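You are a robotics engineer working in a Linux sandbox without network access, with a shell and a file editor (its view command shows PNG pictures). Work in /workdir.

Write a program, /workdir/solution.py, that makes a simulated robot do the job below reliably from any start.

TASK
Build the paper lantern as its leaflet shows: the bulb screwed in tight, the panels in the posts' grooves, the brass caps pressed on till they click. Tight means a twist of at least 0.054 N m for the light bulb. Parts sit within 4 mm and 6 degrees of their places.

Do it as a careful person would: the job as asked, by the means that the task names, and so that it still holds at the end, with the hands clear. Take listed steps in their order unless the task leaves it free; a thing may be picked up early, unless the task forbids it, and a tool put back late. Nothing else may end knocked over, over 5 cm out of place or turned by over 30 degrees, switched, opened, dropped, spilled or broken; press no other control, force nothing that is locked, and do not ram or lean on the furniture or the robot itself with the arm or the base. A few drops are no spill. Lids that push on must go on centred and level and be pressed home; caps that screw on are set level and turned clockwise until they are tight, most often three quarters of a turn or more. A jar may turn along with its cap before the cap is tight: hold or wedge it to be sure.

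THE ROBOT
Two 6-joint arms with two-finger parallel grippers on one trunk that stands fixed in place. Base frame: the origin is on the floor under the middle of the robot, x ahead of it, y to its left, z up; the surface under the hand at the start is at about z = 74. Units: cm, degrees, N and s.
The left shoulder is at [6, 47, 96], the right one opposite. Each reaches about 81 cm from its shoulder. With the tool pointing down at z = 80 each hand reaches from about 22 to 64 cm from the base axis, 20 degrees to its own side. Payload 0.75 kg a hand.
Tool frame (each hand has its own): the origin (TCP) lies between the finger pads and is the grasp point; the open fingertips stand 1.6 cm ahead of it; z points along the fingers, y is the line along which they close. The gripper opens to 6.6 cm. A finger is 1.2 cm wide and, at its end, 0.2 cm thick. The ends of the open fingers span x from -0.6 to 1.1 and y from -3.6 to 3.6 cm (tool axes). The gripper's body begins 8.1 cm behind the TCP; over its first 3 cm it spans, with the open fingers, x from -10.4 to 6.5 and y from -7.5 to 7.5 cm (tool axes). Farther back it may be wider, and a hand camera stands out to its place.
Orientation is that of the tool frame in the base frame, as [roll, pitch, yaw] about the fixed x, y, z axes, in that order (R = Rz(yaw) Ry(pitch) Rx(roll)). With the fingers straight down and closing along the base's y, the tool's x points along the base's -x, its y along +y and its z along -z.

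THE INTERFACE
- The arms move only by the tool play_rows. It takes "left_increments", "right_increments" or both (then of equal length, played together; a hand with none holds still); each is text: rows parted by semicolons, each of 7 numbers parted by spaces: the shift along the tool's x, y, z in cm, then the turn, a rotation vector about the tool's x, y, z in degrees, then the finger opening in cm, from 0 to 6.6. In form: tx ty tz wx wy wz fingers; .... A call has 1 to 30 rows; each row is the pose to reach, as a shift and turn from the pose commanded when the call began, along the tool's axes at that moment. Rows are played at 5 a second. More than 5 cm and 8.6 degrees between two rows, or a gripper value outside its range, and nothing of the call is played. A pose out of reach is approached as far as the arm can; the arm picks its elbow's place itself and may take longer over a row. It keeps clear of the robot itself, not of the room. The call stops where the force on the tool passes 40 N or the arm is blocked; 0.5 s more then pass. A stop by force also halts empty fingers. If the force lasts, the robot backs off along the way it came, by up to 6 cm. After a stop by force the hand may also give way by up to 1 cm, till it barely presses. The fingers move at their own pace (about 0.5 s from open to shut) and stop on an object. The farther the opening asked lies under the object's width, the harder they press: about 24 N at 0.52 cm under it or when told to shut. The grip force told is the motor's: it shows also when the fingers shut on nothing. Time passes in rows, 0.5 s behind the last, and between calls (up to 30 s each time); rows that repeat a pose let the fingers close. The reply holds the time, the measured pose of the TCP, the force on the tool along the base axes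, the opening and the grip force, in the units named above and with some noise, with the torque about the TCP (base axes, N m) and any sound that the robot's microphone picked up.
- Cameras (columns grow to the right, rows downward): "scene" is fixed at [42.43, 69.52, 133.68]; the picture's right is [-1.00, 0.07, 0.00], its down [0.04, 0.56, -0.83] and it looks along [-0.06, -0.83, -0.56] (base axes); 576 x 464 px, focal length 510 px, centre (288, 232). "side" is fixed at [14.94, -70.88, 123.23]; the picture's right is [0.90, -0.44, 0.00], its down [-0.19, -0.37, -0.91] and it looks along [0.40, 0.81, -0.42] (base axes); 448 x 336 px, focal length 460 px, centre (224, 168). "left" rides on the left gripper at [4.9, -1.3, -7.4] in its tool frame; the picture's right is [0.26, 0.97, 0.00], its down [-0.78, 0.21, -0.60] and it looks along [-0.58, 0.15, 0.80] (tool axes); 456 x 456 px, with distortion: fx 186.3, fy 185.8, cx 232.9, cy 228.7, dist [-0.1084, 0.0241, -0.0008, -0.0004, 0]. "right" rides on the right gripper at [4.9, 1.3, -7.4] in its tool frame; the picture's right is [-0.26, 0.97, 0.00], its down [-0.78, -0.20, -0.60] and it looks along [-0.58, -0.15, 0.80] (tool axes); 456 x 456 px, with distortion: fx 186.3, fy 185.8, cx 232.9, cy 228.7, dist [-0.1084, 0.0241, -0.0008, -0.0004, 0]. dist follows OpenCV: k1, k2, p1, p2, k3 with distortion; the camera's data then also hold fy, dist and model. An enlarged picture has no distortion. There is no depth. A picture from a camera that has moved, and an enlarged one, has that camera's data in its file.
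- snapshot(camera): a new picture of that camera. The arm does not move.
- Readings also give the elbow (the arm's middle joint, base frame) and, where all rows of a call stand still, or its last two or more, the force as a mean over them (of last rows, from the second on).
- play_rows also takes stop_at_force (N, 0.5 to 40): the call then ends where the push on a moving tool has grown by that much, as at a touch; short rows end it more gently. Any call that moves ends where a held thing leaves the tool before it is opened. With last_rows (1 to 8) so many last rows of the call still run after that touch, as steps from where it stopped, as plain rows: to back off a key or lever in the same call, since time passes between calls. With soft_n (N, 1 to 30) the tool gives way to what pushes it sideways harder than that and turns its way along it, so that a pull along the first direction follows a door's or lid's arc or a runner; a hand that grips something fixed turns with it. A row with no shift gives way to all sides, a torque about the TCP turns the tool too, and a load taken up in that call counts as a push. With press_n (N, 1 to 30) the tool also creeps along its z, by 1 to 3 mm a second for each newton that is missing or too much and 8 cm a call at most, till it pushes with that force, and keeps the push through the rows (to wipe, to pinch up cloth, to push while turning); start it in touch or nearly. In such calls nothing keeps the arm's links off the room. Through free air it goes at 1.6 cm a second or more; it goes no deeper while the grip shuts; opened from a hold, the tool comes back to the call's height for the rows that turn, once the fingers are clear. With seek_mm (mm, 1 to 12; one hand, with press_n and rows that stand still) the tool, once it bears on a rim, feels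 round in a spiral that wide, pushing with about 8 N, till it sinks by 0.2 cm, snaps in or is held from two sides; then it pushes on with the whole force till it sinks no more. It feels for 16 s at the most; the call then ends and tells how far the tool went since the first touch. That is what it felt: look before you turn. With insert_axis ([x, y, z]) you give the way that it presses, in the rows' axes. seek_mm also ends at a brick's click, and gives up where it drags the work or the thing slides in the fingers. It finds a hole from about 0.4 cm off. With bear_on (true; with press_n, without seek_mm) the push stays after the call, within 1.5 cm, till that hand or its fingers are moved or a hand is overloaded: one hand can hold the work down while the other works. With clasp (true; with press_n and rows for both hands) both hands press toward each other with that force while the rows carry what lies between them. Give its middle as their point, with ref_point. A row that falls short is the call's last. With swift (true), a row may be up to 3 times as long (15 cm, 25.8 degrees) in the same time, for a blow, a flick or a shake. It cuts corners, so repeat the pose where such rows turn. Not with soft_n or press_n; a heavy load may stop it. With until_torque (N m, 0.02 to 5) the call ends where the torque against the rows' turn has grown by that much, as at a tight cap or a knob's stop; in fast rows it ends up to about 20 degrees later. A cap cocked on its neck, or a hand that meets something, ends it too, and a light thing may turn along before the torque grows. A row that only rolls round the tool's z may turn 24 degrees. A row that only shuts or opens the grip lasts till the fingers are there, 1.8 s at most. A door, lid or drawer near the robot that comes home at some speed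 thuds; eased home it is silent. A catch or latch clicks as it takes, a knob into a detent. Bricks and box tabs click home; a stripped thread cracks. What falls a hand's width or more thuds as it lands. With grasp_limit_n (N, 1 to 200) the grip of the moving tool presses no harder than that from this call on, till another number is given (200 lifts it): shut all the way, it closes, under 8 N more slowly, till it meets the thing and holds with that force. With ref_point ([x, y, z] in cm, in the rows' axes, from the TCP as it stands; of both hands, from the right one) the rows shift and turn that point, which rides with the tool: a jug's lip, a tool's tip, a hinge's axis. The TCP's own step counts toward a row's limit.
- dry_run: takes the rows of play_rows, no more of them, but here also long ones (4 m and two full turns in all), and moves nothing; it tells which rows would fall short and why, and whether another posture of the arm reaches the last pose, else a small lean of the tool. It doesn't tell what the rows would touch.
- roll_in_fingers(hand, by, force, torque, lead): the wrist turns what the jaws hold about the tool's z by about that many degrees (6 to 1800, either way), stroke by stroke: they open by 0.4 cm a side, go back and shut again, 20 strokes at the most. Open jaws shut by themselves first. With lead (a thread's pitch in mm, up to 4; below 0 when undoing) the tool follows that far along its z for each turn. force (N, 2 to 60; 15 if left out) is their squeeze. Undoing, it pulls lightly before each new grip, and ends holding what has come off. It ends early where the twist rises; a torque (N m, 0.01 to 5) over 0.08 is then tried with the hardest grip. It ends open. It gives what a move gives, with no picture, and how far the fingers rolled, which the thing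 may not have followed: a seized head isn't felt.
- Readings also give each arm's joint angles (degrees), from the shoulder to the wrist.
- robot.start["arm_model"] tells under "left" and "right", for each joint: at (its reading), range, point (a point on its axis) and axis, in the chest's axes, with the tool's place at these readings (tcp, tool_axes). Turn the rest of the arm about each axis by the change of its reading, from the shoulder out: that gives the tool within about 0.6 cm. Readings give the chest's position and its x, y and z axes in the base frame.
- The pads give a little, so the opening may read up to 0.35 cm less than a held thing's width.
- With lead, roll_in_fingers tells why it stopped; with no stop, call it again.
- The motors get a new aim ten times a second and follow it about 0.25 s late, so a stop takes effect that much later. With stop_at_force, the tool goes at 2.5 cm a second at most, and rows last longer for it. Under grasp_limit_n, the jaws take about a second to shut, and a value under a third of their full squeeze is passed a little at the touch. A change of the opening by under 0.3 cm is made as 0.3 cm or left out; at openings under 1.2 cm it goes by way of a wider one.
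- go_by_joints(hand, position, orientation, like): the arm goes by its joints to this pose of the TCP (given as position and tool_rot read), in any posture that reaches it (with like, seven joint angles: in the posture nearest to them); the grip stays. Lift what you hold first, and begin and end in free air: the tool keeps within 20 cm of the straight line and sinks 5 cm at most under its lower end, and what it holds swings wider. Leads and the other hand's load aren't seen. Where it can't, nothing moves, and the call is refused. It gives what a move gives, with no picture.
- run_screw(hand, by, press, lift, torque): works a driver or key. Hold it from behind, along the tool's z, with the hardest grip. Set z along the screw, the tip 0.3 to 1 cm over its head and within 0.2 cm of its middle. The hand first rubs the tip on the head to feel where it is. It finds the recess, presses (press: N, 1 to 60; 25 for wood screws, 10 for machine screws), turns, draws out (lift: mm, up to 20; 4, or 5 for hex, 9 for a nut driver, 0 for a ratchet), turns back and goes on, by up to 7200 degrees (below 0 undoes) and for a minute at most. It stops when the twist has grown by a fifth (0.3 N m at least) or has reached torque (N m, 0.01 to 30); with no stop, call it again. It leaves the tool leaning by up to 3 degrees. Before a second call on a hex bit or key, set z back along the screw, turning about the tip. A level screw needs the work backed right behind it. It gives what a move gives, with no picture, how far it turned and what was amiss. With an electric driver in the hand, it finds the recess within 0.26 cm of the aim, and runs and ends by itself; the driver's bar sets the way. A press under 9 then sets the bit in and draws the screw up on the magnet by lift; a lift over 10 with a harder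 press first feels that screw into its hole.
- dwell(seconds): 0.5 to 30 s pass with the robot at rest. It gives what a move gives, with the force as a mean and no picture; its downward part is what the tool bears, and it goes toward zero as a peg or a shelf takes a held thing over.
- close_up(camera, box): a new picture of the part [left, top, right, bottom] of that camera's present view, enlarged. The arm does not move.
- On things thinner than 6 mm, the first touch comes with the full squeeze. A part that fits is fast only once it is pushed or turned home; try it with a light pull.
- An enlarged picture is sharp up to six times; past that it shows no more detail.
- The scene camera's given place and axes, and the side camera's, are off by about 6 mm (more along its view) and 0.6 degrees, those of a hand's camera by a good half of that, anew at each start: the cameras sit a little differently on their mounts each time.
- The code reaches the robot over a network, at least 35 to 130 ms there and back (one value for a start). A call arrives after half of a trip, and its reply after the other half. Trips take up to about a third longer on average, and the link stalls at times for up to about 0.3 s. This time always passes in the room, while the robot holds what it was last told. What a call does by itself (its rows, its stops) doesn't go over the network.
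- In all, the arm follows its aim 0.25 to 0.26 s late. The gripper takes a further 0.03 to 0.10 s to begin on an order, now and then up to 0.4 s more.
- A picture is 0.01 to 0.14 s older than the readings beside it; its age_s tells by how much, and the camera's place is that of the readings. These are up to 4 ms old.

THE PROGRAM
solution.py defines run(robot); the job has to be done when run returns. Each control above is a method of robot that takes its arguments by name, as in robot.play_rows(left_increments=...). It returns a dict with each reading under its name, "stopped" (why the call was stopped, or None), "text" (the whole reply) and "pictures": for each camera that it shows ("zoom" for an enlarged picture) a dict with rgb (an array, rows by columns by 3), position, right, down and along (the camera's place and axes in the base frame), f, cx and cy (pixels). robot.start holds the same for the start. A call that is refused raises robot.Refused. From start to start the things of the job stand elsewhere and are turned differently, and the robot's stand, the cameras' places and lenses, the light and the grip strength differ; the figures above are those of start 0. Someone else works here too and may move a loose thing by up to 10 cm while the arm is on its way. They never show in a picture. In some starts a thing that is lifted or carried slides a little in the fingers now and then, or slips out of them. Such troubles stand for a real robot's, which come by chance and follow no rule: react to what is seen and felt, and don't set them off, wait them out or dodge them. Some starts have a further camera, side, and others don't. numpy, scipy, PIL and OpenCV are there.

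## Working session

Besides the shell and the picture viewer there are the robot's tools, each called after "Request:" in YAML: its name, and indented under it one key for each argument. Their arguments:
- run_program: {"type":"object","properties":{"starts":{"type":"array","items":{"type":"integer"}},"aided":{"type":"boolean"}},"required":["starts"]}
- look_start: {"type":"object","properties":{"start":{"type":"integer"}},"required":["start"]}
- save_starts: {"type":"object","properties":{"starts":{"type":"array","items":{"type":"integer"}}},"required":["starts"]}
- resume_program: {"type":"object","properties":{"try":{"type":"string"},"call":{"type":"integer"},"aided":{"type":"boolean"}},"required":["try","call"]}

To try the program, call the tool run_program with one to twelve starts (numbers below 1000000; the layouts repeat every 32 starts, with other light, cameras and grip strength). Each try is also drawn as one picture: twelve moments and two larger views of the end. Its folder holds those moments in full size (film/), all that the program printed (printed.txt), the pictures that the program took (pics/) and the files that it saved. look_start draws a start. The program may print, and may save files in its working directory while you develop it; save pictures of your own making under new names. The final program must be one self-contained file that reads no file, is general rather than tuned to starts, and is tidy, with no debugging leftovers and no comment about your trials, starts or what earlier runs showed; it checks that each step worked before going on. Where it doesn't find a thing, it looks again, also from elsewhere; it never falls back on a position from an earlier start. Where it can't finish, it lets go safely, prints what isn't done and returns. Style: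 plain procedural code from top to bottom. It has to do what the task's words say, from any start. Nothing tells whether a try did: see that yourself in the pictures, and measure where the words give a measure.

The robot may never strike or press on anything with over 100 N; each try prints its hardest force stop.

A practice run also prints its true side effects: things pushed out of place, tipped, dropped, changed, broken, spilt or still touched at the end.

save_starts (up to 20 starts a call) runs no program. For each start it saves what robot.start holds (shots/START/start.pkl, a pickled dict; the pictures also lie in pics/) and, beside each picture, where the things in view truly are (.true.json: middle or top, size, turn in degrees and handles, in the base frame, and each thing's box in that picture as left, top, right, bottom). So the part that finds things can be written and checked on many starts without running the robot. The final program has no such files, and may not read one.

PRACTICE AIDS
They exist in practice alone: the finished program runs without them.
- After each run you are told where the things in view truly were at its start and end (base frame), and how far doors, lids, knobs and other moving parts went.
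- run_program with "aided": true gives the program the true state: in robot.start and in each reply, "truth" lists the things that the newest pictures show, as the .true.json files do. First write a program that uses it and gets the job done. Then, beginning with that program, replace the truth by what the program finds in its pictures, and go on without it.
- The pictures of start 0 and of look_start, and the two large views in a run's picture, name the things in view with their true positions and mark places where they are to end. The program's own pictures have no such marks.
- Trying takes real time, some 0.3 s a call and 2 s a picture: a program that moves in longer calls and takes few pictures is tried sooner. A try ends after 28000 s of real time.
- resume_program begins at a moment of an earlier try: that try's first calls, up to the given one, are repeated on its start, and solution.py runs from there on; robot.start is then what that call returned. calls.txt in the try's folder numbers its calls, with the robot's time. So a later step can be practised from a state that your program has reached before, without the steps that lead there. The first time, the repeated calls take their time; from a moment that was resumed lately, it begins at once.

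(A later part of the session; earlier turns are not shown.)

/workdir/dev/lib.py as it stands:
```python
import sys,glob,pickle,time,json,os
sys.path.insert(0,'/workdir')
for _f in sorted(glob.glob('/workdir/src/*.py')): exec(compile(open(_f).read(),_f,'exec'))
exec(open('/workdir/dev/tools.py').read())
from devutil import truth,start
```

```bash
cd /workdir && ./lg 034_start67 see | sed -n '/fit_next bulb/,/CHECKPOINT fit_next 1/p' | grep -v "hover" | cut -c1-150 | awk 'NR<36 || NR>100' | head -75
```

```text
[114 246s] ===== fit_next bulb
[114 246s] pick_up right bulb lean 29 az 116 at [-0.5   0.    5.33] [24.4  -9.08 74.86] yaw -64.4 tilt 78.6
[116 254s]    see 116 right bulb q0.85 n212 s1  [0.03 0.   0.07] [ 0.1  0.1 -0.5]
[121 260s]    see 121 right bulb q0.85 n200 s0  [ 0.   -0.04 -0.  ] [-0.4  0.3  0.6]
[121 260s]   -> line_up None sd 0.127 mm [243.4 -91.2 793. ] deg [ 43.8  70.3 -53.5]
[121 260s]   -> pick_up width 3.39
[124 269s]    see 124 right base q0.91 n97 s0  [-0.01  0.05  0.02] [ 0.   0.  -0.1]
[124 269s]    see 124 right bulb q0.53 n102 s7 WIDER [ 2.16  0.2  -0.42] [ 2.2 -7.4 -0.7]
[125 269s]    see 125 left base q0.59 n141 s3  [ 0.05  0.22 -0.14] [0.  0.  0.2]
[125 269s]    see 125 left bulb q0.37 n87 s3 REJECTED [ 0.05 -0.11 -0.03] [-1.4 -0.2 -0.2]
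[126 269s]    see 126 side base q0.66 n187 s2  [-0.04  0.   -0.02] [0.1 0.1 0.1]
[126 269s]    see 126 side bulb q0.60 n93 s9  [ 0.04  0.11 -0.08] [1.7 0.4 0.2]
[126 269s]   -> line_up base sd 0.082 mm [-17.   16.4  73.1] deg [  9.8  -0.  119.7]
[129 273s]   -> ease_in mm [-4.   1.7 -7. ] deg [-0.1  1.4  0.6] F [-0. -0. -2.] read [1.4 1.4 1.7]
[130 273s]    see 130 right base q0.91 n252 s1  [-0.02  0.04  0.02] [0.1 0.1 0.1]
[130 273s]    see 130 right bulb q0.64 n97 s2  [-0.2   0.04  0.11] [ 0.5  0.9 -0.6]
[130 273s]   -> line_up base sd 0.062 mm [ 1.4 -6.6 32.8] deg [ -2.2   1.9 119.8]
[131 276s]   -> ease_in mm [ 0.   0.6 -1.5] deg [0.2 0.1 0.1] F [0. 0. 0.] read [ 1.   1.2 -4.7]
[132 276s]    see 132 right base q0.90 n169 s1  [-0.01 -0.   -0.04] [-0.  0. -0.]
[132 276s]    see 132 right bulb q0.57 n114 s4  [0.08 0.24 0.02] [ 2.6 -0.6 -1. ]
[132 276s]   -> line_up base sd 0.060 mm [-2.9 -0.9 68. ] deg [  2.1   2.5 119.1]
[134 279s]   -> ease_in mm [-5.2  1.8 -7.6] deg [0.1 1.3 0.4] F [-0. -0. -2.] read [-1.3 -1.3  3.1]
[135 279s]    see 135 right base q0.91 n249 s1  [-0.02 -0.04  0.02] [ 0.  -0.   0.1]
[135 279s]    see 135 right bulb q0.66 n89 s4  [-0.39 -0.1  -0.11] [-1.3  4.4  0.1]
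[135 279s]   -> line_up base sd 0.047 mm [ 4.1 -7.9 30. ] deg [ -6.8   2.4 120.3]
[136 281s]   -> ease_in mm [-0.7 -0.  -1.4] deg [ 0.3 -0.1 -0.4] F [0. 0. 0.] read [-0.1  0.6 -5.2]
[137 281s]    see 137 right base q0.91 n153 s1  [ 0.01  0.02 -0.03] [-0.   0.  -0.2]
[137 281s]    see 137 right bulb q0.56 n117 s3  [0.36 0.11 0.13] [ 1.3 -4.1 -0.5]
[137 281s]   -> line_up base sd 0.054 mm [-2.5  1.7 69. ] deg [  5.4  -0.9 119.2]
[142 287s]   -> ease_in mm [-6.   1.1 -7. ] deg [-0.2  1.4  0.4] F [-0. -0. -2.] read [-1.1 -1.1  2.2]
[143 287s]    see 143 right base q0.90 n251 s3  [0.05 0.03 0.11] [ 0.1 -0.1 -0. ]
[143 287s]    see 143 right bulb q0.59 n89 s1  [-0.07  0.14 -0.  ] [ 1.5  0.9 -0.3]
[143 287s]   -> line_up base sd 0.060 mm [ 0.7 -7.3 30.7] deg [ -1.7   2.9 120.1]
[144 289s]   -> ease_in mm [-0.2  1.1  0.4] deg [0.4 0.1 0.1] F [0. 0. 0.] read [ 8.6  8.6 -2.6]
[145 289s]    see 145 right base q0.90 n170 s1  [-0.05 -0.03 -0.05] [-0.1  0.1  0. ]
[196 348s] pick_up right bulb lean 29 az 126 at [-0.5   0.    5.33] [23.74 -9.32 74.85] yaw -54.1 tilt 78.9
[198 351s]    see 198 right bulb q0.83 n222 s0  [-0.   -0.01 -0.01] [ 0.   0.1 -0.1]
[204 359s]    see 204 right bulb q0.85 n200 s0  [-0.01 -0.08 -0.02] [-0.8  0.2  1.5]
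[204 359s]   -> line_up None sd 0.124 mm [235.8 -94.2 793.5] deg [ 36.8  72.6 -43.8]
[204 359s]   -> pick_up width 3.39
[207 368s]    see 207 right base q0.82 n158 s1  [ 0.07 -0.01  0.04] [ 0.1  0.1 -0.2]
[207 368s]    see 207 right bulb q0.72 n107 s8  [ 0.85  0.   -0.05] [ 0.  -6.9  0.1]
[207 368s]   -> line_up base sd 0.077 mm [-1.3  7.7 77.2] deg [ 5.1 -5.3 90.3]
[210 373s]   -> ease_in mm [ 3.6 -0.2  9.9] deg [-0.6 -0.6  0.3] F [-0. -0. -2.] read [-3.6 -4.7 15.2]
[211 373s]    see 211 right base q0.87 n236 s1  [ 0.   -0.01  0.01] [0.1 0.  0. ]
[211 373s]    see 211 right bulb q0.77 n85 s1  [ 0.18 -0.09  0.02] [-0.9 -1.8  0.1]
[211 373s]   -> line_up base sd 0.090 mm [ 1.   5.6 48.8] deg [ 0.6 -3.1 90.4]
[212 375s]   -> ease_in mm [-0.1  0.6 -0.4] deg [0.  0.2 0.4] F [0. 0. 0.] read [ 0.8  0.2 -4.4]
[213 375s]    see 213 right base q0.88 n191 s1  [-0.02  0.04  0.01] [ 0.1 -0.  -0. ]
[213 375s]    see 213 right bulb q0.75 n105 s0  [ 0.03 -0.02  0.01] [-0.2 -0.5 -0.3]
[214 375s]    see 214 left base q0.62 n184 s1  [ 0.02 -0.03 -0.  ] [-0.1 -0.  -0. ]
[214 375s]    see 214 left bulb q0.75 n66 s2 WIDER [ 0.6   0.18 -0.02] [ 1.7 -6.   0. ]
[214 375s]   -> line_up base sd 0.079 mm [-2.   5.9 68.2] deg [ 6.  -3.6 90. ]
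[216 379s]   -> ease_in mm [-1.   0.5  0.9] deg [-0.3  0.2  0.7] F [-0. -0. -2.] read [-0.5 -0.7  7.1]
[217 379s]    see 217 left base q0.55 n158 s1  [-0.06 -0.01 -0.02] [-0.  -0.   0.1]
[217 379s]    see 217 left bulb q0.70 n46 s1  [ 0.09 -0.   -0.08] [-0.2 -0.   0.1]
[217 379s]   -> line_up base sd 0.119 mm [ 0.1 -0.  39. ] deg [-0.5 -0.3 90.7]
[217 379s] let_go right bulb [40.46  1.49 77.91] yaw 91.1 tilt 0.5 lean -35 az 89
[220 382s]    see 220 right base q0.87 n349 s1  [ 0.03 -0.02  0.  ] [ 0.1 -0.  -0. ]
[220 382s]    see 220 right bulb q0.95 n98 s1  [ 0.   -0.01  0.1 ] [-0.  -0.3 -1. ]
[220 382s]   -> is_seated bulb 0 True mm [0.1 0.  1. ] deg [ 0.2 -0.3 89. ]
[220 382s] CHECKPOINT fit_next 1
```

```bash
cd /workdir && ./lg 034_start33 | grep "pick_up r\|pick_up l\|CHECKP\|choose_site\|let_go" | cut -c1-150 | tail -22;  ./lg 034_start65 | grep "pick_up . *panel\|pick_up right panel\|pick_up left panel\|choose_site\|is_seated panel" | cut -c1-150; cat dev/t_panel.py | head -20
```

```text
[201 373s] CHECKPOINT screw_bulb 1
[201 373s] pick_up right post 3 lean 30 az 0 at [-0.   -0.26  9.65] [35.33 -1.8  74.09] yaw 90.2 tilt 0.2
[223 414s] let_go right post 3 [ 53.43 -10.8   74.88] yaw -179.4 tilt 2.4 lean 29 az 91
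[227 418s] CHECKPOINT fit_next 2
[227 418s] pick_up right post 2 lean 40 az -2 at [0.23 0.   9.69] [35.33 -6.99 74.08] yaw -2.6 tilt 0.2
[249 457s] let_go right post 2 [ 53.49 -21.94  74.97] yaw 90.8 tilt 1.1 lean 39 az 88
[253 461s] CHECKPOINT fit_next 3
[253 461s] pick_up right post 1 lean 30 az 2 at [0.   0.26 9.65] [ 35.35 -12.17  74.07] yaw -88.4 tilt 0.1
[270 496s] let_go right post 1 [ 42.91 -11.26  74.91] yaw -88.1 tilt 3.2 lean 30 az 1
[273 499s] CHECKPOINT fit_next 4
[273 499s] pick_up right post 4 lean 30 az 0 at [0.   0.26 9.65] [35.35  3.4  74.09] yaw -89.8 tilt 0.1
[420 684s] let_go right post 4 [ 42.76 -22.19  74.83] yaw 0.6 tilt 0.2 lean 18 az 89
[423 688s] CHECKPOINT fit_next 5
[423 688s] pick_up right panel 1 lean 20 az 84 at [ 0.28  0.   13.2 ] [47.44  0.12 74.49] yaw 90.0 tilt 2.0
[443 730s] let_go right panel 1 [ 48.05 -21.99  76.9 ] yaw 1.3 tilt 0.1 lean 22 az 1
[447 734s] CHECKPOINT fit_next 6
[447 734s] pick_up right panel 2 lean 30 az 93 at [-1.24  0.   13.25] [51.49  0.14 74.46] yaw 90.1 tilt 1.5
[467 773s] let_go right panel 2 [ 53.46 -16.56  76.92] yaw 91.1 tilt 0.3 lean 31 az 91
[470 777s] CHECKPOINT fit_next 7
[470 777s] pick_up left panel 3 lean 70 az -89 at [ 3.65 -0.   13.38] [55.52  0.16 74.47] yaw 90.1 tilt 2.0
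[493 827s] let_go left panel 3 [ 42.56 -16.54  80.37] yaw 90.8 tilt 0.5 lean 70 az -89
[496 830s] CHECKPOINT fit_next 8
[76 154s]   -> choose_site [ 48.29 -16.34  74.02] yaw 0.0 tilt 0.0 cpu 147
[330 600s] pick_up right panel 1 lean 20 az 85 at [ 0.28  0.   13.2 ] [47.25  0.17 74.43] yaw 90.4 tilt 1.9
[356 647s]   -> is_seated panel 1 2 True mm [ 0.7  0.  -0.5] deg [ -0.1  -0.7 180. ]
[356 647s] pick_up right panel 2 lean 30 az 93 at [-1.24  0.   13.25] [51.28  0.13 74.48] yaw 90.3 tilt 1.5
[380 694s]   -> is_seated panel 2 0 True mm [-0.2  0.1  0.2] deg [ 0.2 -0.1 -0.2]
[380 694s] pick_up left panel 4 lean -70 az -90 at [ 3.1   0.   12.82] [59.33  0.17 74.45] yaw 90.4 tilt 1.5
[488 869s]   -> is_seated panel 4 1 True mm [-0.2  0.5  0.8] deg [ 0.2 -0.   0.4]
[488 869s] pick_up right panel 3 lean -30 az 87 at [-4.01  0.   12.95] [55.31  0.15 74.43] yaw 90.4 tilt 1.8
[515 921s]   -> is_seated panel 3 3 True mm [-0.5 -0.4  0.7] deg [   0.1   -0.4 -179.8]
exec(open('/workdir/dev/lib.py').read())
def lean_of(T): return round(np.arccos(min(1,-T[2,2]))/DEG*(1 if T[2,0]<=0 else -1)),round(heading(T[:3,2])/DEG)
s=int(sys.argv[1]);cell=start_cell(Fake(start(s)));put_truth(cell,truth(s))
for a in sys.argv[2:]:
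  x,y,w=map(float,a.split(','));site=flat_pose(x,y,w*DEG);c=imagine_built(cell,site,'panel');print('site',a)
  for n in parts(c,'panel'):
    o=[]
    for k,g in enumerate(GOALS['panel']):
        sc,h,gr,p=best_move(c,n,site@g,drop_costs(g),RISE['panel']);o.append('%6.1f %s %s h%d'%(sc,h[0],lean_of(site@g[p]@GRIPS['panel']['held'][gr]),g[p][2,3]-2.8) if sc>-99 else '   ---')
    print(n,pose_of(c,n)[:2,3],*['%-28s'%x for x in o])
```

```bash
cd /workdir && wc -l src/*.py && cat src/e_motion.py
```

```text
   179 src/a_geometry.py
   162 src/b_shapes.py
   231 src/c_edges.py
   188 src/d_estimate.py
   250 src/e_motion.py
   210 src/f_looking.py
   418 src/g_finding.py
   195 src/h_grips.py
   256 src/i_handling.py
   359 src/j_steps.py
   240 src/k_site.py
   157 src/l_job.py
  2845 total


# ---------------------------------------------------------------- keeping clear of things

FAR = 6.0
GROUND = [(np.eye(4), np.array([((20, -120, 60), (120, 120, TABLE - 0.01))])),
          (np.eye(4), np.array([((-30, -70, 70), (18.5, 70, 84))]))]


def box_list(bodies):
    """The poses of the middles of all the bodies' boxes, and their half sizes."""
    return (np.concatenate([pose[..., None, :, :] @ shift(*boxes.mean(1).T) for pose, boxes in bodies], -3),
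            np.concatenate([(boxes[:, 1] - boxes[:, 0]) / 2 for _, boxes in bodies]))


def gaps(moving, fixed, far=FAR):
    """For each of the moving bodies' stacked poses, their distance from the fixed boxes (by separating axes)."""
    (a, half_a), (b, half_b) = box_list(moving), fixed
    local = ((a[:, :, None, None, :3, 3] - b[:, None, :3, 3]) @ b[:, :3, :3])[..., 0, :]
    rough = np.linalg.norm(np.maximum(np.abs(local) - half_b, 0), axis=-1) - np.linalg.norm(half_a, axis=1)[:, None]
    n, k, m = np.nonzero(rough < far)
    own = np.swapaxes(a[n, k, :3, :3], 1, 2) @ b[m, :3, :3]
    square = np.broadcast_to(np.eye(3), own.shape)
    axes = unit(np.concatenate([square, own, np.cross(square[:, :, None], own[:, None] + 1e-7).reshape(-1, 9, 3)], 1))
    apart = (np.abs(axes @ local[n, k, m, :, None]) - np.abs(axes) @ half_b[m, :, None]
             - np.abs(axes @ np.swapaxes(own, 1, 2)) @ half_a[k, :, None])
    result = np.full(len(a), far)
    np.minimum.at(result, n, apart.max(1)[:, 0])
    return result


def grown(bodies, margin):
    return [(pose, boxes + np.array([[-margin], [margin]])) for pose, boxes in bodies]


def holder_of(cell, name):
    while name is not None and name not in HANDS:
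        name = cell["parents"][name]
    return name


def arm_at(cell, hand, q, opening=None):
    """The bodies of an arm at these joint angles, with the part that it holds."""
    arm, links = cell["arms"][hand], link_poses(shoulder(cell, hand), q)
    bodies = arm_bodies(hand, links, arm["width"] if opening is None else opening)
    return bodies + [(links[6] @ cell["poses"][name], shape_of(name)["boxes"]) for name in [arm["holds"]] if name]


def loose_bodies(cell, without=()):
    return [(pose_of(cell, name), shape_of(name)["boxes"]) for name in parts(cell)
            if name not in without and cell["parents"][name] not in without and not holder_of(cell, name)]


def room(cell, without=(), more=()):
    """The boxes of everything but the arms."""
    return box_list(GROUND + cell["scenery"] + cell["ceiling"] + loose_bodies(cell, without) + list(more))


def other_arm(cell, hand):
    return grown(arm_at(cell, OTHER[hand], joints(cell, OTHER[hand])), 2.0)


# ---------------------------------------------------------------- finding a way

JOINT_REACH = np.array([45, 45, 35, 20, 22, 12])


def finely(way, step=1.0):
    """More postures along a way through the joints' space, so that no part of the arm goes far between two."""
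    way = np.asarray(way)
    along = np.r_[0, np.cumsum(np.linalg.norm(np.diff(way, axis=0) * JOINT_REACH, axis=1) + 1e-6)]
    places = np.union1d(along, np.arange(0, along[-1], step))
    return np.stack([np.interp(places, along, joint) for joint in way.T], 1)


def straight_way(cell, hand, start, end):
    count = int(np.linalg.norm(start[:3, 3] - end[:3, 3]) / 0.7) + 3
    return posture(shoulder(cell, hand), between(start, end, np.linspace(0, 1, count)))


def find_way(cell, hand, goal, margin, fixed):
    """Postures that lead to the goal with a margin, which may be less near tight ends. None if there are none."""
    base, rng = shoulder(cell, hand), cell["random"]
    ends = np.array([joints(cell, hand), goal])
    tools = forward(base, ends)
    tight = gaps(arm_at(cell, hand, ends), fixed)

    def clear(qs):
        from_ends = np.linalg.norm((qs[:, None] - ends) * JOINT_REACH, axis=2)
        needed = np.minimum(margin, (tight - 0.15 + 0.1 * from_ends).min(1))
        return gaps(arm_at(cell, hand, qs), fixed, margin + 0.1) >= needed

    if clear(finely(ends, 1.5)).all():
        return ends
    beside = [shift(0, 0, up) @ tools @ shift(0, 0, -back) for up in (0, 3, 7, 12, 18) for back in (0, 3, 8)][1:]
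    around = (ends[0] + rng.uniform(size=(90, 1)) * (ends[1] - ends[0])
              + DEG * rng.normal((0, -18, 0, 0, 0, 0), (14, 14, 18, 20, 22, 22), (90, 6)))
    nodes = np.concatenate([posture(base, np.concatenate(beside)), around])
    nodes = np.concatenate([ends, nodes[(joint_room(nodes) > -8 * DEG) & clear(nodes)]])
    cost = np.linalg.norm((nodes[:, None] - nodes) * JOINT_REACH, axis=2) + 4
    checked = set()
    for _ in range(500):
        before = dijkstra(cost, indices=0, return_predecessors=True)[1]
        if before[1] < 0:
            break
        route = [1]
        while route[0]:
            route.insert(0, before[route[0]])
        for a, b in zip(route, route[1:]):
            if (a, b) not in checked and not clear(finely(nodes[[a, b]], 1.5)).all():
                cost[a, b] = cost[b, a] = np.inf
                break
            checked.add((a, b))
        else:
            return nodes[route]
    return None


# ---------------------------------------------------------------- moving
# A joint trails its command: by its friction, in the direction that it last turned, and by what it
# sags. Both grow with the lever of the hand's weight. What is left over is learned on the spot as a trim.

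FRICTION = DEG * np.array([[0.11, 0.03, 0.2, 0.17, 0.22, 0.12], [0, 0.016, 0.0075, 0, 0, 0]])
SAG = DEG * np.array([[0, 0.18, 0, 0, 0, 0], [0, 0.027, 0.013, 0.06, 0.03, 0]])
STIFFNESS = np.array([43, 265, 227, 10.4, 37, 10.4]) * 100
PARKED = {"left": DEG * np.array([-55, -45, 105, 0, 100, 0]), "right": DEG * np.array([55, -45, 105, 0, 100, 0])}


def torques(links, point, force):
    return np.r_[force, np.cross(point, force)] @ joint_twists(links)


def give(cell, hand, links, force):
    """How far the joints give way when the hand exerts a force at the foot of what it holds, or at its tips."""
    held = cell["arms"][hand]["holds"]
    return torques(links, apply(links[6], cell["poses"][held][:3, 3] if held else TIPS), force) / STIFFNESS


def aim_for(cell, hand, q):
    """The command that brings an arm to a true posture."""
    arm, links = cell["arms"][hand], link_poses(shoulder(cell, hand), q)
    levers = torques(links, apply(links[6], (0, 0, -12)), Z)
    lag = arm["way"] * (FRICTION[0] + FRICTION[1] * np.abs(levers)) + SAG[0] + SAG[1] * levers
    return q - joints(cell, hand) + arm["read"] + lag + arm["trim"] + give(cell, hand, links, arm["lift"] * Z)


def play(cell, hand, aims, opening=None, **options):
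    """Sends rows that command these joint angles. Gives the robot's last reply."""
    arm = cell["arms"][hand]
    if opening is not None:
        arm["opening"] = opening
    for first in range(0, len(aims), 30):
        chunk = aims[first:first + 30]
        steps = inverse(forward(SHOULDER[hand], arm["aim"])) @ forward(SHOULDER[hand], chunk)
        rows = [np.r_[to_twist(step) / (1, 1, 1, DEG, DEG, DEG), arm["opening"]] for step in steps]
        text = "; ".join(" ".join(f"{value:.4f}" for value in row) for row in rows)
        reply = note(cell, cell["robot"].play_rows(**{hand + "_increments": text}, **options))
        arm["aim"] = chunk[-1]
        if reply["stopped"]:
            restate_aim(cell, hand)
        if arm["holds"] and arm["width"] < 0.2:
            name, arm["holds"], arm["lift"] = arm["holds"], None, 0
            lose(cell, name)
            raise RuntimeError(f"{name} is no longer in the hand")
        if reply["stopped"]:
            break
    return reply


def restate_aim(cell, hand):
    """After the robot has moved or stopped by itself, commands the pose at which the hand is."""
    arm = cell["arms"][hand]
    arm.update(trim=np.zeros(6), way=np.zeros(6), goal=joints(cell, hand))
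    arm["aim"] = aim_for(cell, hand, arm["goal"])
    tool = forward(SHOULDER[hand], arm["aim"])
    angles = np.insert(arm["aim"] * JOINT_SIGN[hand] / DEG, 2, 0)
    try:
        note(cell, cell["robot"].go_by_joints(hand=hand, position=tool[:3, 3].tolist(), like=angles.tolist(),
                                              orientation=Rotation.from_matrix(tool[:3, :3]).as_euler("xyz", True).tolist()))
    except cell["robot"].Refused:
        pass


def follow(cell, hand, way, pace=3.0, hold=0, **options):
    """Moves along a way of true postures, by about pace cm a row. Gives the robot's last reply."""
    arm = cell["arms"][hand]
    way = finely(way, 0.5)
    aims, arm["goal"] = [arm["aim"]], way[-1]
    for before, q in zip(way, way[1:]):
        arm["way"] = np.clip(arm["way"] + (q - before) / (0.05 * DEG), -1, 1)
        arm["trim"] = arm["trim"] * np.exp(-np.abs(q - before).max() / (30 * DEG))
        aims.append(aim_for(cell, hand, q))
    tools = forward(SHOULDER[hand], np.array(aims))
    steps = np.abs(np.diff(aims, axis=0)).max(1) / (2.0 * DEG)
    for k, step in enumerate(inverse(tools[:-1]) @ tools[1:]):
        twist = to_twist(step)
        steps[k] = max(steps[k], np.linalg.norm(twist[:3]), np.linalg.norm(twist[3:]) / (1.8 * DEG)) + 1e-9
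    along = np.r_[0, np.cumsum(steps)]
    count = int(along[-1] / pace) + 1
    share = np.arange(1, count + 1) / count
    places = np.r_[share - 0.5 * np.sin(2 * np.pi * share) / (2 * np.pi), np.ones(hold)] * along[-1]
    return play(cell, hand, np.stack([np.interp(places, along, joint) for joint in np.array(aims).T], 1), **options)


def go_straight(cell, hand, pose, pace=1.5, **options):
    return follow(cell, hand, straight_way(cell, hand, pose_of(cell, hand), pose), pace, **options)


def push(cell, hand, steps, pace=0.8, **options):
    """Goes on from the last goal through tool poses, each with a force that the hand exerts if it is held there."""
    qs = [posture(shoulder(cell, hand), tool) for tool, _ in steps]
    way = [q + give(cell, hand, link_poses(shoulder(cell, hand), q), force) for q, (_, force) in zip(qs, steps)]
    return follow(cell, hand, [cell["arms"][hand]["goal"]] + way, pace, **options)


def borne(cell, hand):
    """Whether something pushes the hand up harder than the joints' friction explains."""
    return cell["arms"][hand]["force"][2] > 9


def settle(cell, hand, pose, tolerance=0.2, point=(0, 0, 0), tries=4):
    """Brings a point of the tool, in free air, to where it is with the tool at this pose."""
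    arm, goal = cell["arms"][hand], posture(shoulder(cell, hand), pose)
    go_straight(cell, hand, pose, 1.2)
    for _ in range(tries):
        if np.linalg.norm(apply(pose_of(cell, hand), point) - apply(pose, point)) < tolerance or borne(cell, hand):
            break
        miss = goal - joints(cell, hand)
        arm["trim"] = arm["trim"] + np.clip(0.5 * miss, -0.5 * DEG, 0.5 * DEG)
        follow(cell, hand, [joints(cell, hand), goal], 1.5)


def set_fingers(cell, hand, opening, **options):
    return play(cell, hand, np.array([cell["arms"][hand]["aim"]] * 3), opening, **options)


def travel(cell, hand, goal, pace=3.0, **options):
    """Goes to a posture round all that is known. Tells whether the hand got there."""
    for margin in (2.5, 1.6, 1.0):
        way = find_way(cell, hand, goal, margin, room(cell, more=other_arm(cell, hand)))
        if way is not None:
            return not follow(cell, hand, way, pace * min(1, margin / 2), **options)["stopped"]
    return False


def make_room(cell, hand, postures):
    """Parks the other arm if this one, on its way through these postures, would come near it."""
    way = finely(np.concatenate([[joints(cell, hand)], postures]), 4.0)
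    if gaps(arm_at(cell, hand, way), box_list(other_arm(cell, hand))).min() < 3:
        travel(cell, OTHER[hand], PARKED[OTHER[hand]])
```

```bash
cd /workdir && cat src/l_job.py src/k_site.py
```

```text
# ---------------------------------------------------------------- the job

SETTERS = {"bulb": set_bulb, "post": set_post, "panel": set_panel, "frame": set_top_frame, "cap": set_cap}


def park(cell):
    for hand in HANDS:
        travel(cell, hand, PARKED[hand], opening=None if cell["arms"][hand]["holds"] else 6.6)


def find(cell, names):
    missing = find_parts(cell, [name for name in names if name not in cell["poses"]])
    insist(not missing, " and ".join(missing) + " not found")


def survey(cell):
    """Finds the kit, and learns from the base where the hands and the cameras really are."""
    persist(cell, find, ["base"])
    for camera in fixed_cameras(cell):
        look(cell, camera, ["base"], round_about(corners_of(cell, "base"), 3))
    persist(cell, find, ["racks"])
    set_scenery(cell)
    fill_racks(cell)
    for hand in HANDS:
        persist(cell, calibrate, hand)
        travel(cell, hand, PARKED[hand])
    persist(cell, locate_racks)
    persist(cell, read_grooves)
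    park(cell)
    persist(cell, check_places, ["base"])
    check_cameras(cell)
    persist(cell, find, KIT)


def relay_guess(cell, names, goals):
    """For each part and seat, a guess at the ease by way of the table. It is harder where the hand has to change."""
    loose, kind = as_if_loose(cell, names[0]), kind_of(names[0])
    taking = np.array([[ease_of_taking(cell, hand, name).max() for hand in HANDS] for name in names])
    setting = np.array([[ease(loose, hand, names[0], places, "held", -GRIPS[kind]["cost"], RISE[kind]).max() for hand in HANDS]
                        for places in goals])
    return (taking[:, None, :, None] + setting[:, None] - RELAY_COST * (5 - 3 * np.eye(2))).max((2, 3))


def next_pair(cell, kind):
    """Which part to fit next and where, so that the others can still be fitted; seats far from the arms come first."""
    names = [name for name in KIT if kind_of(name) == kind and name not in cell["fitted"].values()]
    seats = [k for k in range(len(GOALS[kind])) if (kind, k) not in cell["fitted"]]
    for name in names:
        if cell["parents"][name] not in (None, "racks"):
            return name, cell["bound for"]
    goals = [seat(cell, GOALS[kind][k]) for k in seats]
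    moves = [[best_move(cell, name, places, drop_costs(places), RISE[kind]) for places in goals] for name in names]
    eases = np.array([[max(move[0], -50) for move in row] for row in moves])
    if kind in RESTS and len(seats) > 1:
        eases = np.maximum(eases, relay_guess(cell, names, goals))
    order = max(itertools.permutations(range(len(seats))), key=lambda order: eases[range(len(names)), order].sum())
    n, k = max(enumerate(order), key=lambda pair: eases[pair] / 3 + (kind == "post") * np.linalg.norm(
        goals[pair[1]][0, :2, 3] - SHOULDER[moves[pair[0]][pair[1]][1]][:2, 3]))
    cell["bound for"] = seats[k]
    return names[n], seats[k]


def is_seated(cell, name, k):
    """Looks whether a part that has been let go of is at its seat. If it seems not to be, a hand looks again."""
    kind, parent, left_at = kind_of(name), cell["parents"][name], cell["poses"][name]
    for helper, tolerance in ((None, 0.1), (nearest_free_hand(cell, name), 0.04)):
        if helper:
            set_frame(cell, name, left_at, doubt(0.25, 2), parent)
        seen = sharpen(cell, name, parent, shape_of(name)["boxes"][0], tolerance, [parent, name], helper)[name]
        place = on_frame(cell, GOALS[kind][k][0]) if kind == "cap" else seat(cell, GOALS[kind][k][0])
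        offset = inverse(place) @ pose_of(cell, name)
        aside, above = np.hypot(*offset[:2, 3]), abs(offset[2, 3])
        if seen and aside < (0.6 if kind in LYING else 0.4) and above < (0.6 if helper or kind in LYING else 0.3) and (
                offset[2, 2] > np.cos(10 * DEG)):
            return True
    if not seen:
        lose(cell, name)
    return False


def fit_next(cell, kind):
    locate_lost(cell)
    name, k = next_pair(cell, kind)
    SETTERS[kind](cell, name, k)
    insist(is_seated(cell, name, k), f"{name} is not at its seat")
    cell["fitted"][kind, k] = name


def back_off(cell):
    """Opens empty hands and takes the hands out of close quarters."""
    for hand in HANDS:
        arm, tool = cell["arms"][hand], pose_of(cell, hand)
        if gaps(arm_at(cell, hand, joints(cell, hand)[None]), room(cell))[0] < 1:
            if not arm["holds"]:
                set_fingers(cell, hand, min(6.6, max(arm["opening"], arm["width"] + 1.2)))
            go_straight(cell, hand, shift(0, 0, 2) @ tool if arm["holds"] else tool @ shift(0, 0, -3))


def put_back(cell, kinds):
    """Puts a part of these kinds that a hand holds back where it came from."""
    for hand in HANDS:
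        name = cell["arms"][hand]["holds"]
        if name and kind_of(name) in kinds:
            pose, parent = cell["rested"][name]
            put_down(cell, hand, pose_of(cell, parent) @ pose)


def persist(cell, step, *arguments):
    """Does a step, and begins it again where it meets trouble. Gives what the step gives."""
    for attempt in range(7):
        try:
            if attempt:
                back_off(cell)
            if attempt in (2, 4):
                put_back(cell, RESTS)
            return step(cell, *arguments)
        except (RuntimeError, cell["robot"].Refused) as trouble:
            print(f"Trouble: {trouble}.")
    raise RuntimeError("a step has failed again and again")


def build(cell, done):
    for hand in HANDS:
        restate_aim(cell, hand)
    set_scenery(cell)
    park(cell)
    survey(cell)
    site = choose_site(cell)
    persist(cell, set_base, site)
    for kind, seats in GOALS.items():
        for _ in seats:
            persist(cell, fit_next, kind)
            if kind == "cap":
                persist(cell, press_caps)
        if kind == "bulb":
            persist(cell, screw_bulb)
            persist(cell, keep_site, site)
        if kind == "frame":
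            cell["snaps"] = 0
        if kind == "cap":
            park(cell)
            if cell["snaps"] < len(seats):
                persist(cell, press_caps)
        done.append(kind)


def run(robot):
    cell, done = start_cell(robot), []
    for stage, arguments in ((build, [done]), (put_back, [SHAPES]), (back_off, []), (park, [])):
        try:
            stage(cell, *arguments)
        except (RuntimeError, robot.Refused) as trouble:
            print(f"Stopped: {trouble}.")
    left = [kind for kind in GOALS if kind not in done]
    print("Not done: " + ", ".join(left) + "." if left else "The lantern is built.")


# ---------------------------------------------------------------- a site where the arms can build
# The base seldom lies where all its sides can be reached. It is too heavy for an outstretched arm to
# lift, so it is slid to a better site, once what is in the way has been moved.

HOPELESS = 100.0


def imagine_built(cell, site, kind):
    """The cell as it will be, with the base at a site, when the parts of a kind have their turn."""
    trial = copy_of(cell)
    trial["poses"]["base"] = site
    for earlier in list(GOALS)[:list(GOALS).index(kind)]:
        for name, goals in zip(parts(cell, earlier), GOALS[earlier]):
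            trial["poses"][name], trial["parents"][name] = goals[0], "base"
    return trial


def fitting_ease(cell, kind, sites, most):
    """For each site, how easily the posts or the panels get there, each to the seat that suits it."""
    names = parts(cell, kind)
    table = np.full((len(names), 4, len(sites)), -HOPELESS)
    for hand in HANDS:
        taking = np.array([ease_of_taking(cell, hand, name) for name in names])
        tried = np.where((taking >= np.sort(taking)[:, -60:-59]) | (most > 0), taking, -np.inf).max(0)
        for k, goals in enumerate(GOALS[kind]):
            goals = goals if most else goals[:2]
            costs = np.tile(drop_costs(goals), len(sites))[:, None]
            there = ease(cell, hand, names[0], (sites[:, None] @ goals).reshape(-1, 4, 4), "held", tried - costs, RISE[kind], most)
            there = there.reshape(len(sites), len(goals), -1).max(1) - np.where(np.isfinite(tried), tried, 0)
            table[:, k] = np.maximum(table[:, k], (taking[:, None] + there).max(2))
    return np.max([table[range(len(names)), order].sum(0) for order in itertools.permutations(range(4), len(names))], 0)


def distances_to(bodies, sites):
    return gaps([(sites, SHAPES["base"]["boxes"])], box_list(bodies))


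def body_of(cell, name):
    return [(pose_of(cell, name), shape_of(name)["boxes"])]


def loose_parts(cell):
    return [name for name in parts(cell, *RESTS) if cell["parents"][name] != "base"]


def fixed_bodies(cell):
    return cell["scenery"] + loose_bodies(cell, parts(cell, "base", *RESTS))


def base_path(cell, site):
    """Poses through which the base can slide to a site, clear of the racks and of as many loose parts as may be."""
    start, share = levelled(pose_of(cell, "base"), site[2, 3]), np.linspace(0, 1, 9)
    angle = wrap(heading(site[:3, 0]) - heading(start[:3, 0]), np.pi / 2)
    early, late = np.clip(2 * share, 0, 1), np.clip(2 * share - 1, 0, 1)
    bow, paths, costs = 1 - np.abs(1 - 2 * share), [], []
    for aside in [np.zeros(3), *(3.5 * turn_z(all_round(8))[:, :3, 0])]:
        for moving, turning in ((share, share), (late, early), (early, late))[:3 if abs(angle) > 8 * DEG else 1]:
            shifts = np.outer(moving, (site - start)[:3, 3] * (1, 1, 0)) + np.outer(bow, aside)
            paths.append(shift(*shifts.T) @ start @ turn_z(turning * angle))
            costs.append(np.linalg.norm(np.diff(shifts, axis=0), axis=1).sum() / 5 + 0.5 * (moving is not share))
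    for bodies, cost in [(fixed_bodies(cell), 100)] + [(body_of(cell, name), RELAY_COST) for name in loose_parts(cell)]:
        distances = distances_to(bodies, np.concatenate(paths)).reshape(len(paths), -1)
        needed = np.minimum(distances[:, [0, -1]].min(1) - 0.05, 1.0)
        costs += cost * (distances.min(1) < np.maximum(needed, 0)) - 0.3 * np.minimum(distances, 2).mean(1)
    return paths[np.argmin(costs)] if np.min(costs) < 50 else None


def sliding_grip(cell, path):
    """How many poses of a path the base can be slid through in one grip, and the ease, the hand and that grip.

    With the bulb in, the fingers have to pass under it.
    """
    options = []
    for hand in HANDS:
        before = ease_of_taking(cell, hand, "base")
        if cell["parents"]["bulb"] == "base" and not holder_of(cell, "base"):
            before[GRIPS["base"]["taken"][:, 2, 2] < -np.cos(50 * DEG)] = -np.inf
        scores = np.minimum.accumulate(ease(cell, hand, "base", path, "taken", before, 0.5))
        options += [(k + 1, row.max(), hand, np.argmax(row)) for k, row in enumerate(scores) if k and row.max() > -np.inf]
    return max(options, key=lambda option: option[0] + option[1] / 3, default=(0, -np.inf, None, None))


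def best_taking(cell, name):
    return max(ease_of_taking(cell, hand, name).max() for hand in HANDS)


def in_the_way(cell, path):
    """The loose parts that lie on the base's path, or that could no longer be taken with the lantern at its end."""
    names = []
    for name in loose_parts(cell):
        distances = distances_to(body_of(cell, name), path)
        if distances[-1] < 1.3 or distances.min() < min(0.6, distances[0] - 0.1) or (
                best_taking(imagine_built(cell, path[-1], kind_of(name)), name) < min(-6, best_taking(cell, name) - 2)):
            names.append(name)
    return names


def best_clearing(cell, name, path):
    """The best move that takes a part off the base's path."""
    kept_free = dict(cell, reserved=[(pose, np.array([block(7.5, 7.5, 0, 3)])) for pose in path[::2]]
                     + [(path[-1], np.array([block(9, 9, 0, 20)], float))])
    goals = path[-1] @ np.concatenate(GOALS[kind_of(name)])
    return best_relay(kept_free, name, goals, imagine_built(cell, path[-1], kind_of(name)))


def wall_eases(cell, site):
    for kind in ("panel", "post"):
        yield fitting_ease(imagine_built(cell, site, kind), kind, site[None], 1200)[0]


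def site_eases(cell, site, stuck):
    """The eases of all that is to be done with the lantern at a site. Those that are soon worked out come first."""
    for name in stuck:
        yield best_taking(imagine_built(cell, site, kind_of(name)), name) / 2
    clear, path = copy_of(cell), base_path(cell, site)
    yield -10 * HOPELESS * (path is None)
    if path is None:
        return
    for name in in_the_way(cell, path):
        yield best_clearing(cell, name, path)[0] if name == "frame" else best_taking(cell, name) - RELAY_COST
        del clear["poses"][name]
    for name in set(parts(clear, *RESTS)) - set(stuck):
        yield best_taking(imagine_built(clear, site, kind_of(name)), name) / 2
    if not np.allclose(site, pose_of(cell, "base")):
        yield -RELAY_COST - np.linalg.norm((path[-1] - path[0])[:3, 3]) / 8 - HOPELESS * (sliding_grip(clear, path)[0] < 3)
    over = site @ shift(0, 0, BULB_TIGHT + 6.5)
    yield -HOPELESS * (max(free_stroke(imagine_built(clear, site, "bulb"), hand, over)[0] for hand in HANDS) < 50 * DEG)
    yield from wall_eases(clear, site)


def likely_sites(cell):
    """The sites at which the base has room, with a rough ease for each."""
    sites = (shift(*table_spots(cell, 1.5).T)[:, None] @ turn_z(all_round(6, np.pi / 2))).reshape(-1, 4, 4)
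    nearest = apply(inverse(pose_of(cell, "racks")) @ sites, np.c_[7 * CORNERS, np.zeros(4)])[..., 0].min(1)
    sites = np.r_[[pose_of(cell, "base")], sites[(nearest > TABLE_EDGE) & (distances_to(fixed_bodies(cell), sites) > 0.9)]]
    upright = (sites @ shift(0, 0, BULB_TIGHT + 5.5))[:, None] @ tool_turn(all_round(3), 0)
    scores = np.max([reach_ease(cell, hand, upright, 1, 35 * DEG).max(1) for hand in HANDS], 0)
    sites, scores = sites[np.isfinite(scores)], scores[np.isfinite(scores)]
    for name in parts(cell, *RESTS):
        cost = 20 if name == "frame" else RELAY_COST if best_taking(cell, name) > -np.inf else HOPELESS
        scores -= cost * np.clip((3 - distances_to(body_of(cell, name), sites)) / 2, 0, 1)
    unbuilt = imagine_built(cell, shift(0, 0, -50), "panel")
    scores += np.concatenate([fitting_ease(unbuilt, "panel", sites[k:k + 200], 0) for k in range(0, len(sites), 200)])
    return sites, scores + RELAY_COST * np.isclose(sites, pose_of(cell, "base")).all((1, 2))


def choose_site(cell):
    """Tries the likely sites, those unlike the ones tried before first, till no better one is to be expected."""
    sites, scores = likely_sites(cell)
    stuck = [name for name in parts(cell, *RESTS) if best_taking(cell, name) < -LAST_RESORT]
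    best, best_ease, likeness = pose_of(cell, "base"), -10 * HOPELESS, np.zeros(len(sites))
    for count in range(min(len(sites), 300)):
        k = np.argmax(scores - likeness)
        if scores.max() - 7 < best_ease or count > max(14, -best_ease):
            break
        total = 0
        for term in site_eases(cell, sites[k], stuck):
            total += max(term, -10 * HOPELESS if term > -np.inf else -HOPELESS)
            if total < best_ease:
                break
        if total > best_ease:
            best, best_ease = sites[k], total
        turns = np.abs(wrap(heading(sites[:, :3, 0]) - heading(sites[k, :3, 0]), np.pi / 2))
        likeness = np.maximum(likeness, 6 * (np.linalg.norm(sites[:, :2, 3] - sites[k, :2, 3], axis=1) + 10 * turns < 4))
        scores[k] = -np.inf
    return best


def clear_path(cell, path):
    for _ in range(16):
        locate_lost(cell)
        names = [name for name in parts(cell, *GOALS) if holder_of(cell, name)] or in_the_way(cell, path)
        if not names:
            return
        (score, hand, grip, place), name = max(((best_clearing(cell, name, path), name) for name in names),
                                               key=lambda move: move[0][0])
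        if holder_of(cell, name):
            insist(score > -np.inf, f"there is no place for {name}")
            put_down(cell, hand, place)
        elif score > -np.inf:
            pick_up(cell, hand, name, grip)
        else:
            return


def path_length(path):
    """How far a corner of the base is from where the path would bring it."""
    return np.linalg.norm(apply(path[-1], FRAME_HOLES) - apply(path[0], FRAME_HOLES), axis=1).max()


def watch_base(cell, against):
    loosen(cell, "base", doubt((0.15, 0.15, 0.1), (1, 1, 7)))
    return sharpen(cell, "base", against, FRAME_HOLES, 0.1, ["base"], rounds=2)["base"] or find_turned(cell)


def slide_base(cell, path):
    """Takes the base by its socket and draws it along a path. The hand bears its weight, or it would not turn."""
    count, _, hand, grip = sliding_grip(cell, path)
    take_hold(cell, hand, "base", grip)
    make_room(cell, hand, posture(shoulder(cell, hand), tool_for(cell, hand, path[:count])))
    ease_in(cell, hand, (path[0], 0 * Z))
    site, pull = path[-1], np.zeros(3)
    for _ in range(7):
        path = base_path(cell, site) if watch_base(cell, hand) else None
        count = 0 if path is None or path_length(path) < 0.5 else sliding_grip(cell, path)[0]
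        if count < 2:
            break
        if path_length(path) > 7:
            count = min(count, max(5, sum(path_length([path[0], place]) < 5 for place in path)))
        path = path[1:count]
        if ease_in(cell, hand, *[(shift(*pull) @ place, 0 * Z) for place in path])["stopped"]:
            break
        pull = np.clip(pull / 2 + (path[-1] - pose_of(cell, "base"))[:3, 3] * (0.7, 0.7, 0), -1.5, 1.5)
    place = levelled(pose_of(cell, "base"), site[2, 3])
    ease_in(cell, hand, (place, -WEIGHT["base"] * Z))
    let_go(cell, hand, place, resting_doubt("base", place, 0.4, 4))
    if not (sharpen(cell, "base", None, FRAME_HOLES, 0.05, ["base"], rounds=3)["base"] or find_turned(cell)):
        lose(cell, "base")


def set_base(cell, site):
    """Brings the base to the site, or as near to it as a few grips do, and makes room round it."""
    for _ in range(4):
        locate_lost(cell)
        path = base_path(cell, site)
        if path is None or path_length(path) < 0.9:
            break
        clear_path(cell, path)
        if np.allclose(path[0], pose_of(cell, "base"), atol=0.3) and sliding_grip(cell, path)[0] > 1:
            slide_base(cell, path)
    locate_lost(cell)
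    clear_path(cell, levelled(pose_of(cell, "base"), site[2, 3])[None])


def keep_site(cell, site):
    """Brings the base back to its site if it has shifted to a much worse one."""
    here = levelled(pose_of(cell, "base"), site[2, 3])
    set_base(cell, site if sum(wall_eases(cell, here)) < sum(wall_eases(cell, site)) - 2 * RELAY_COST else here)
```

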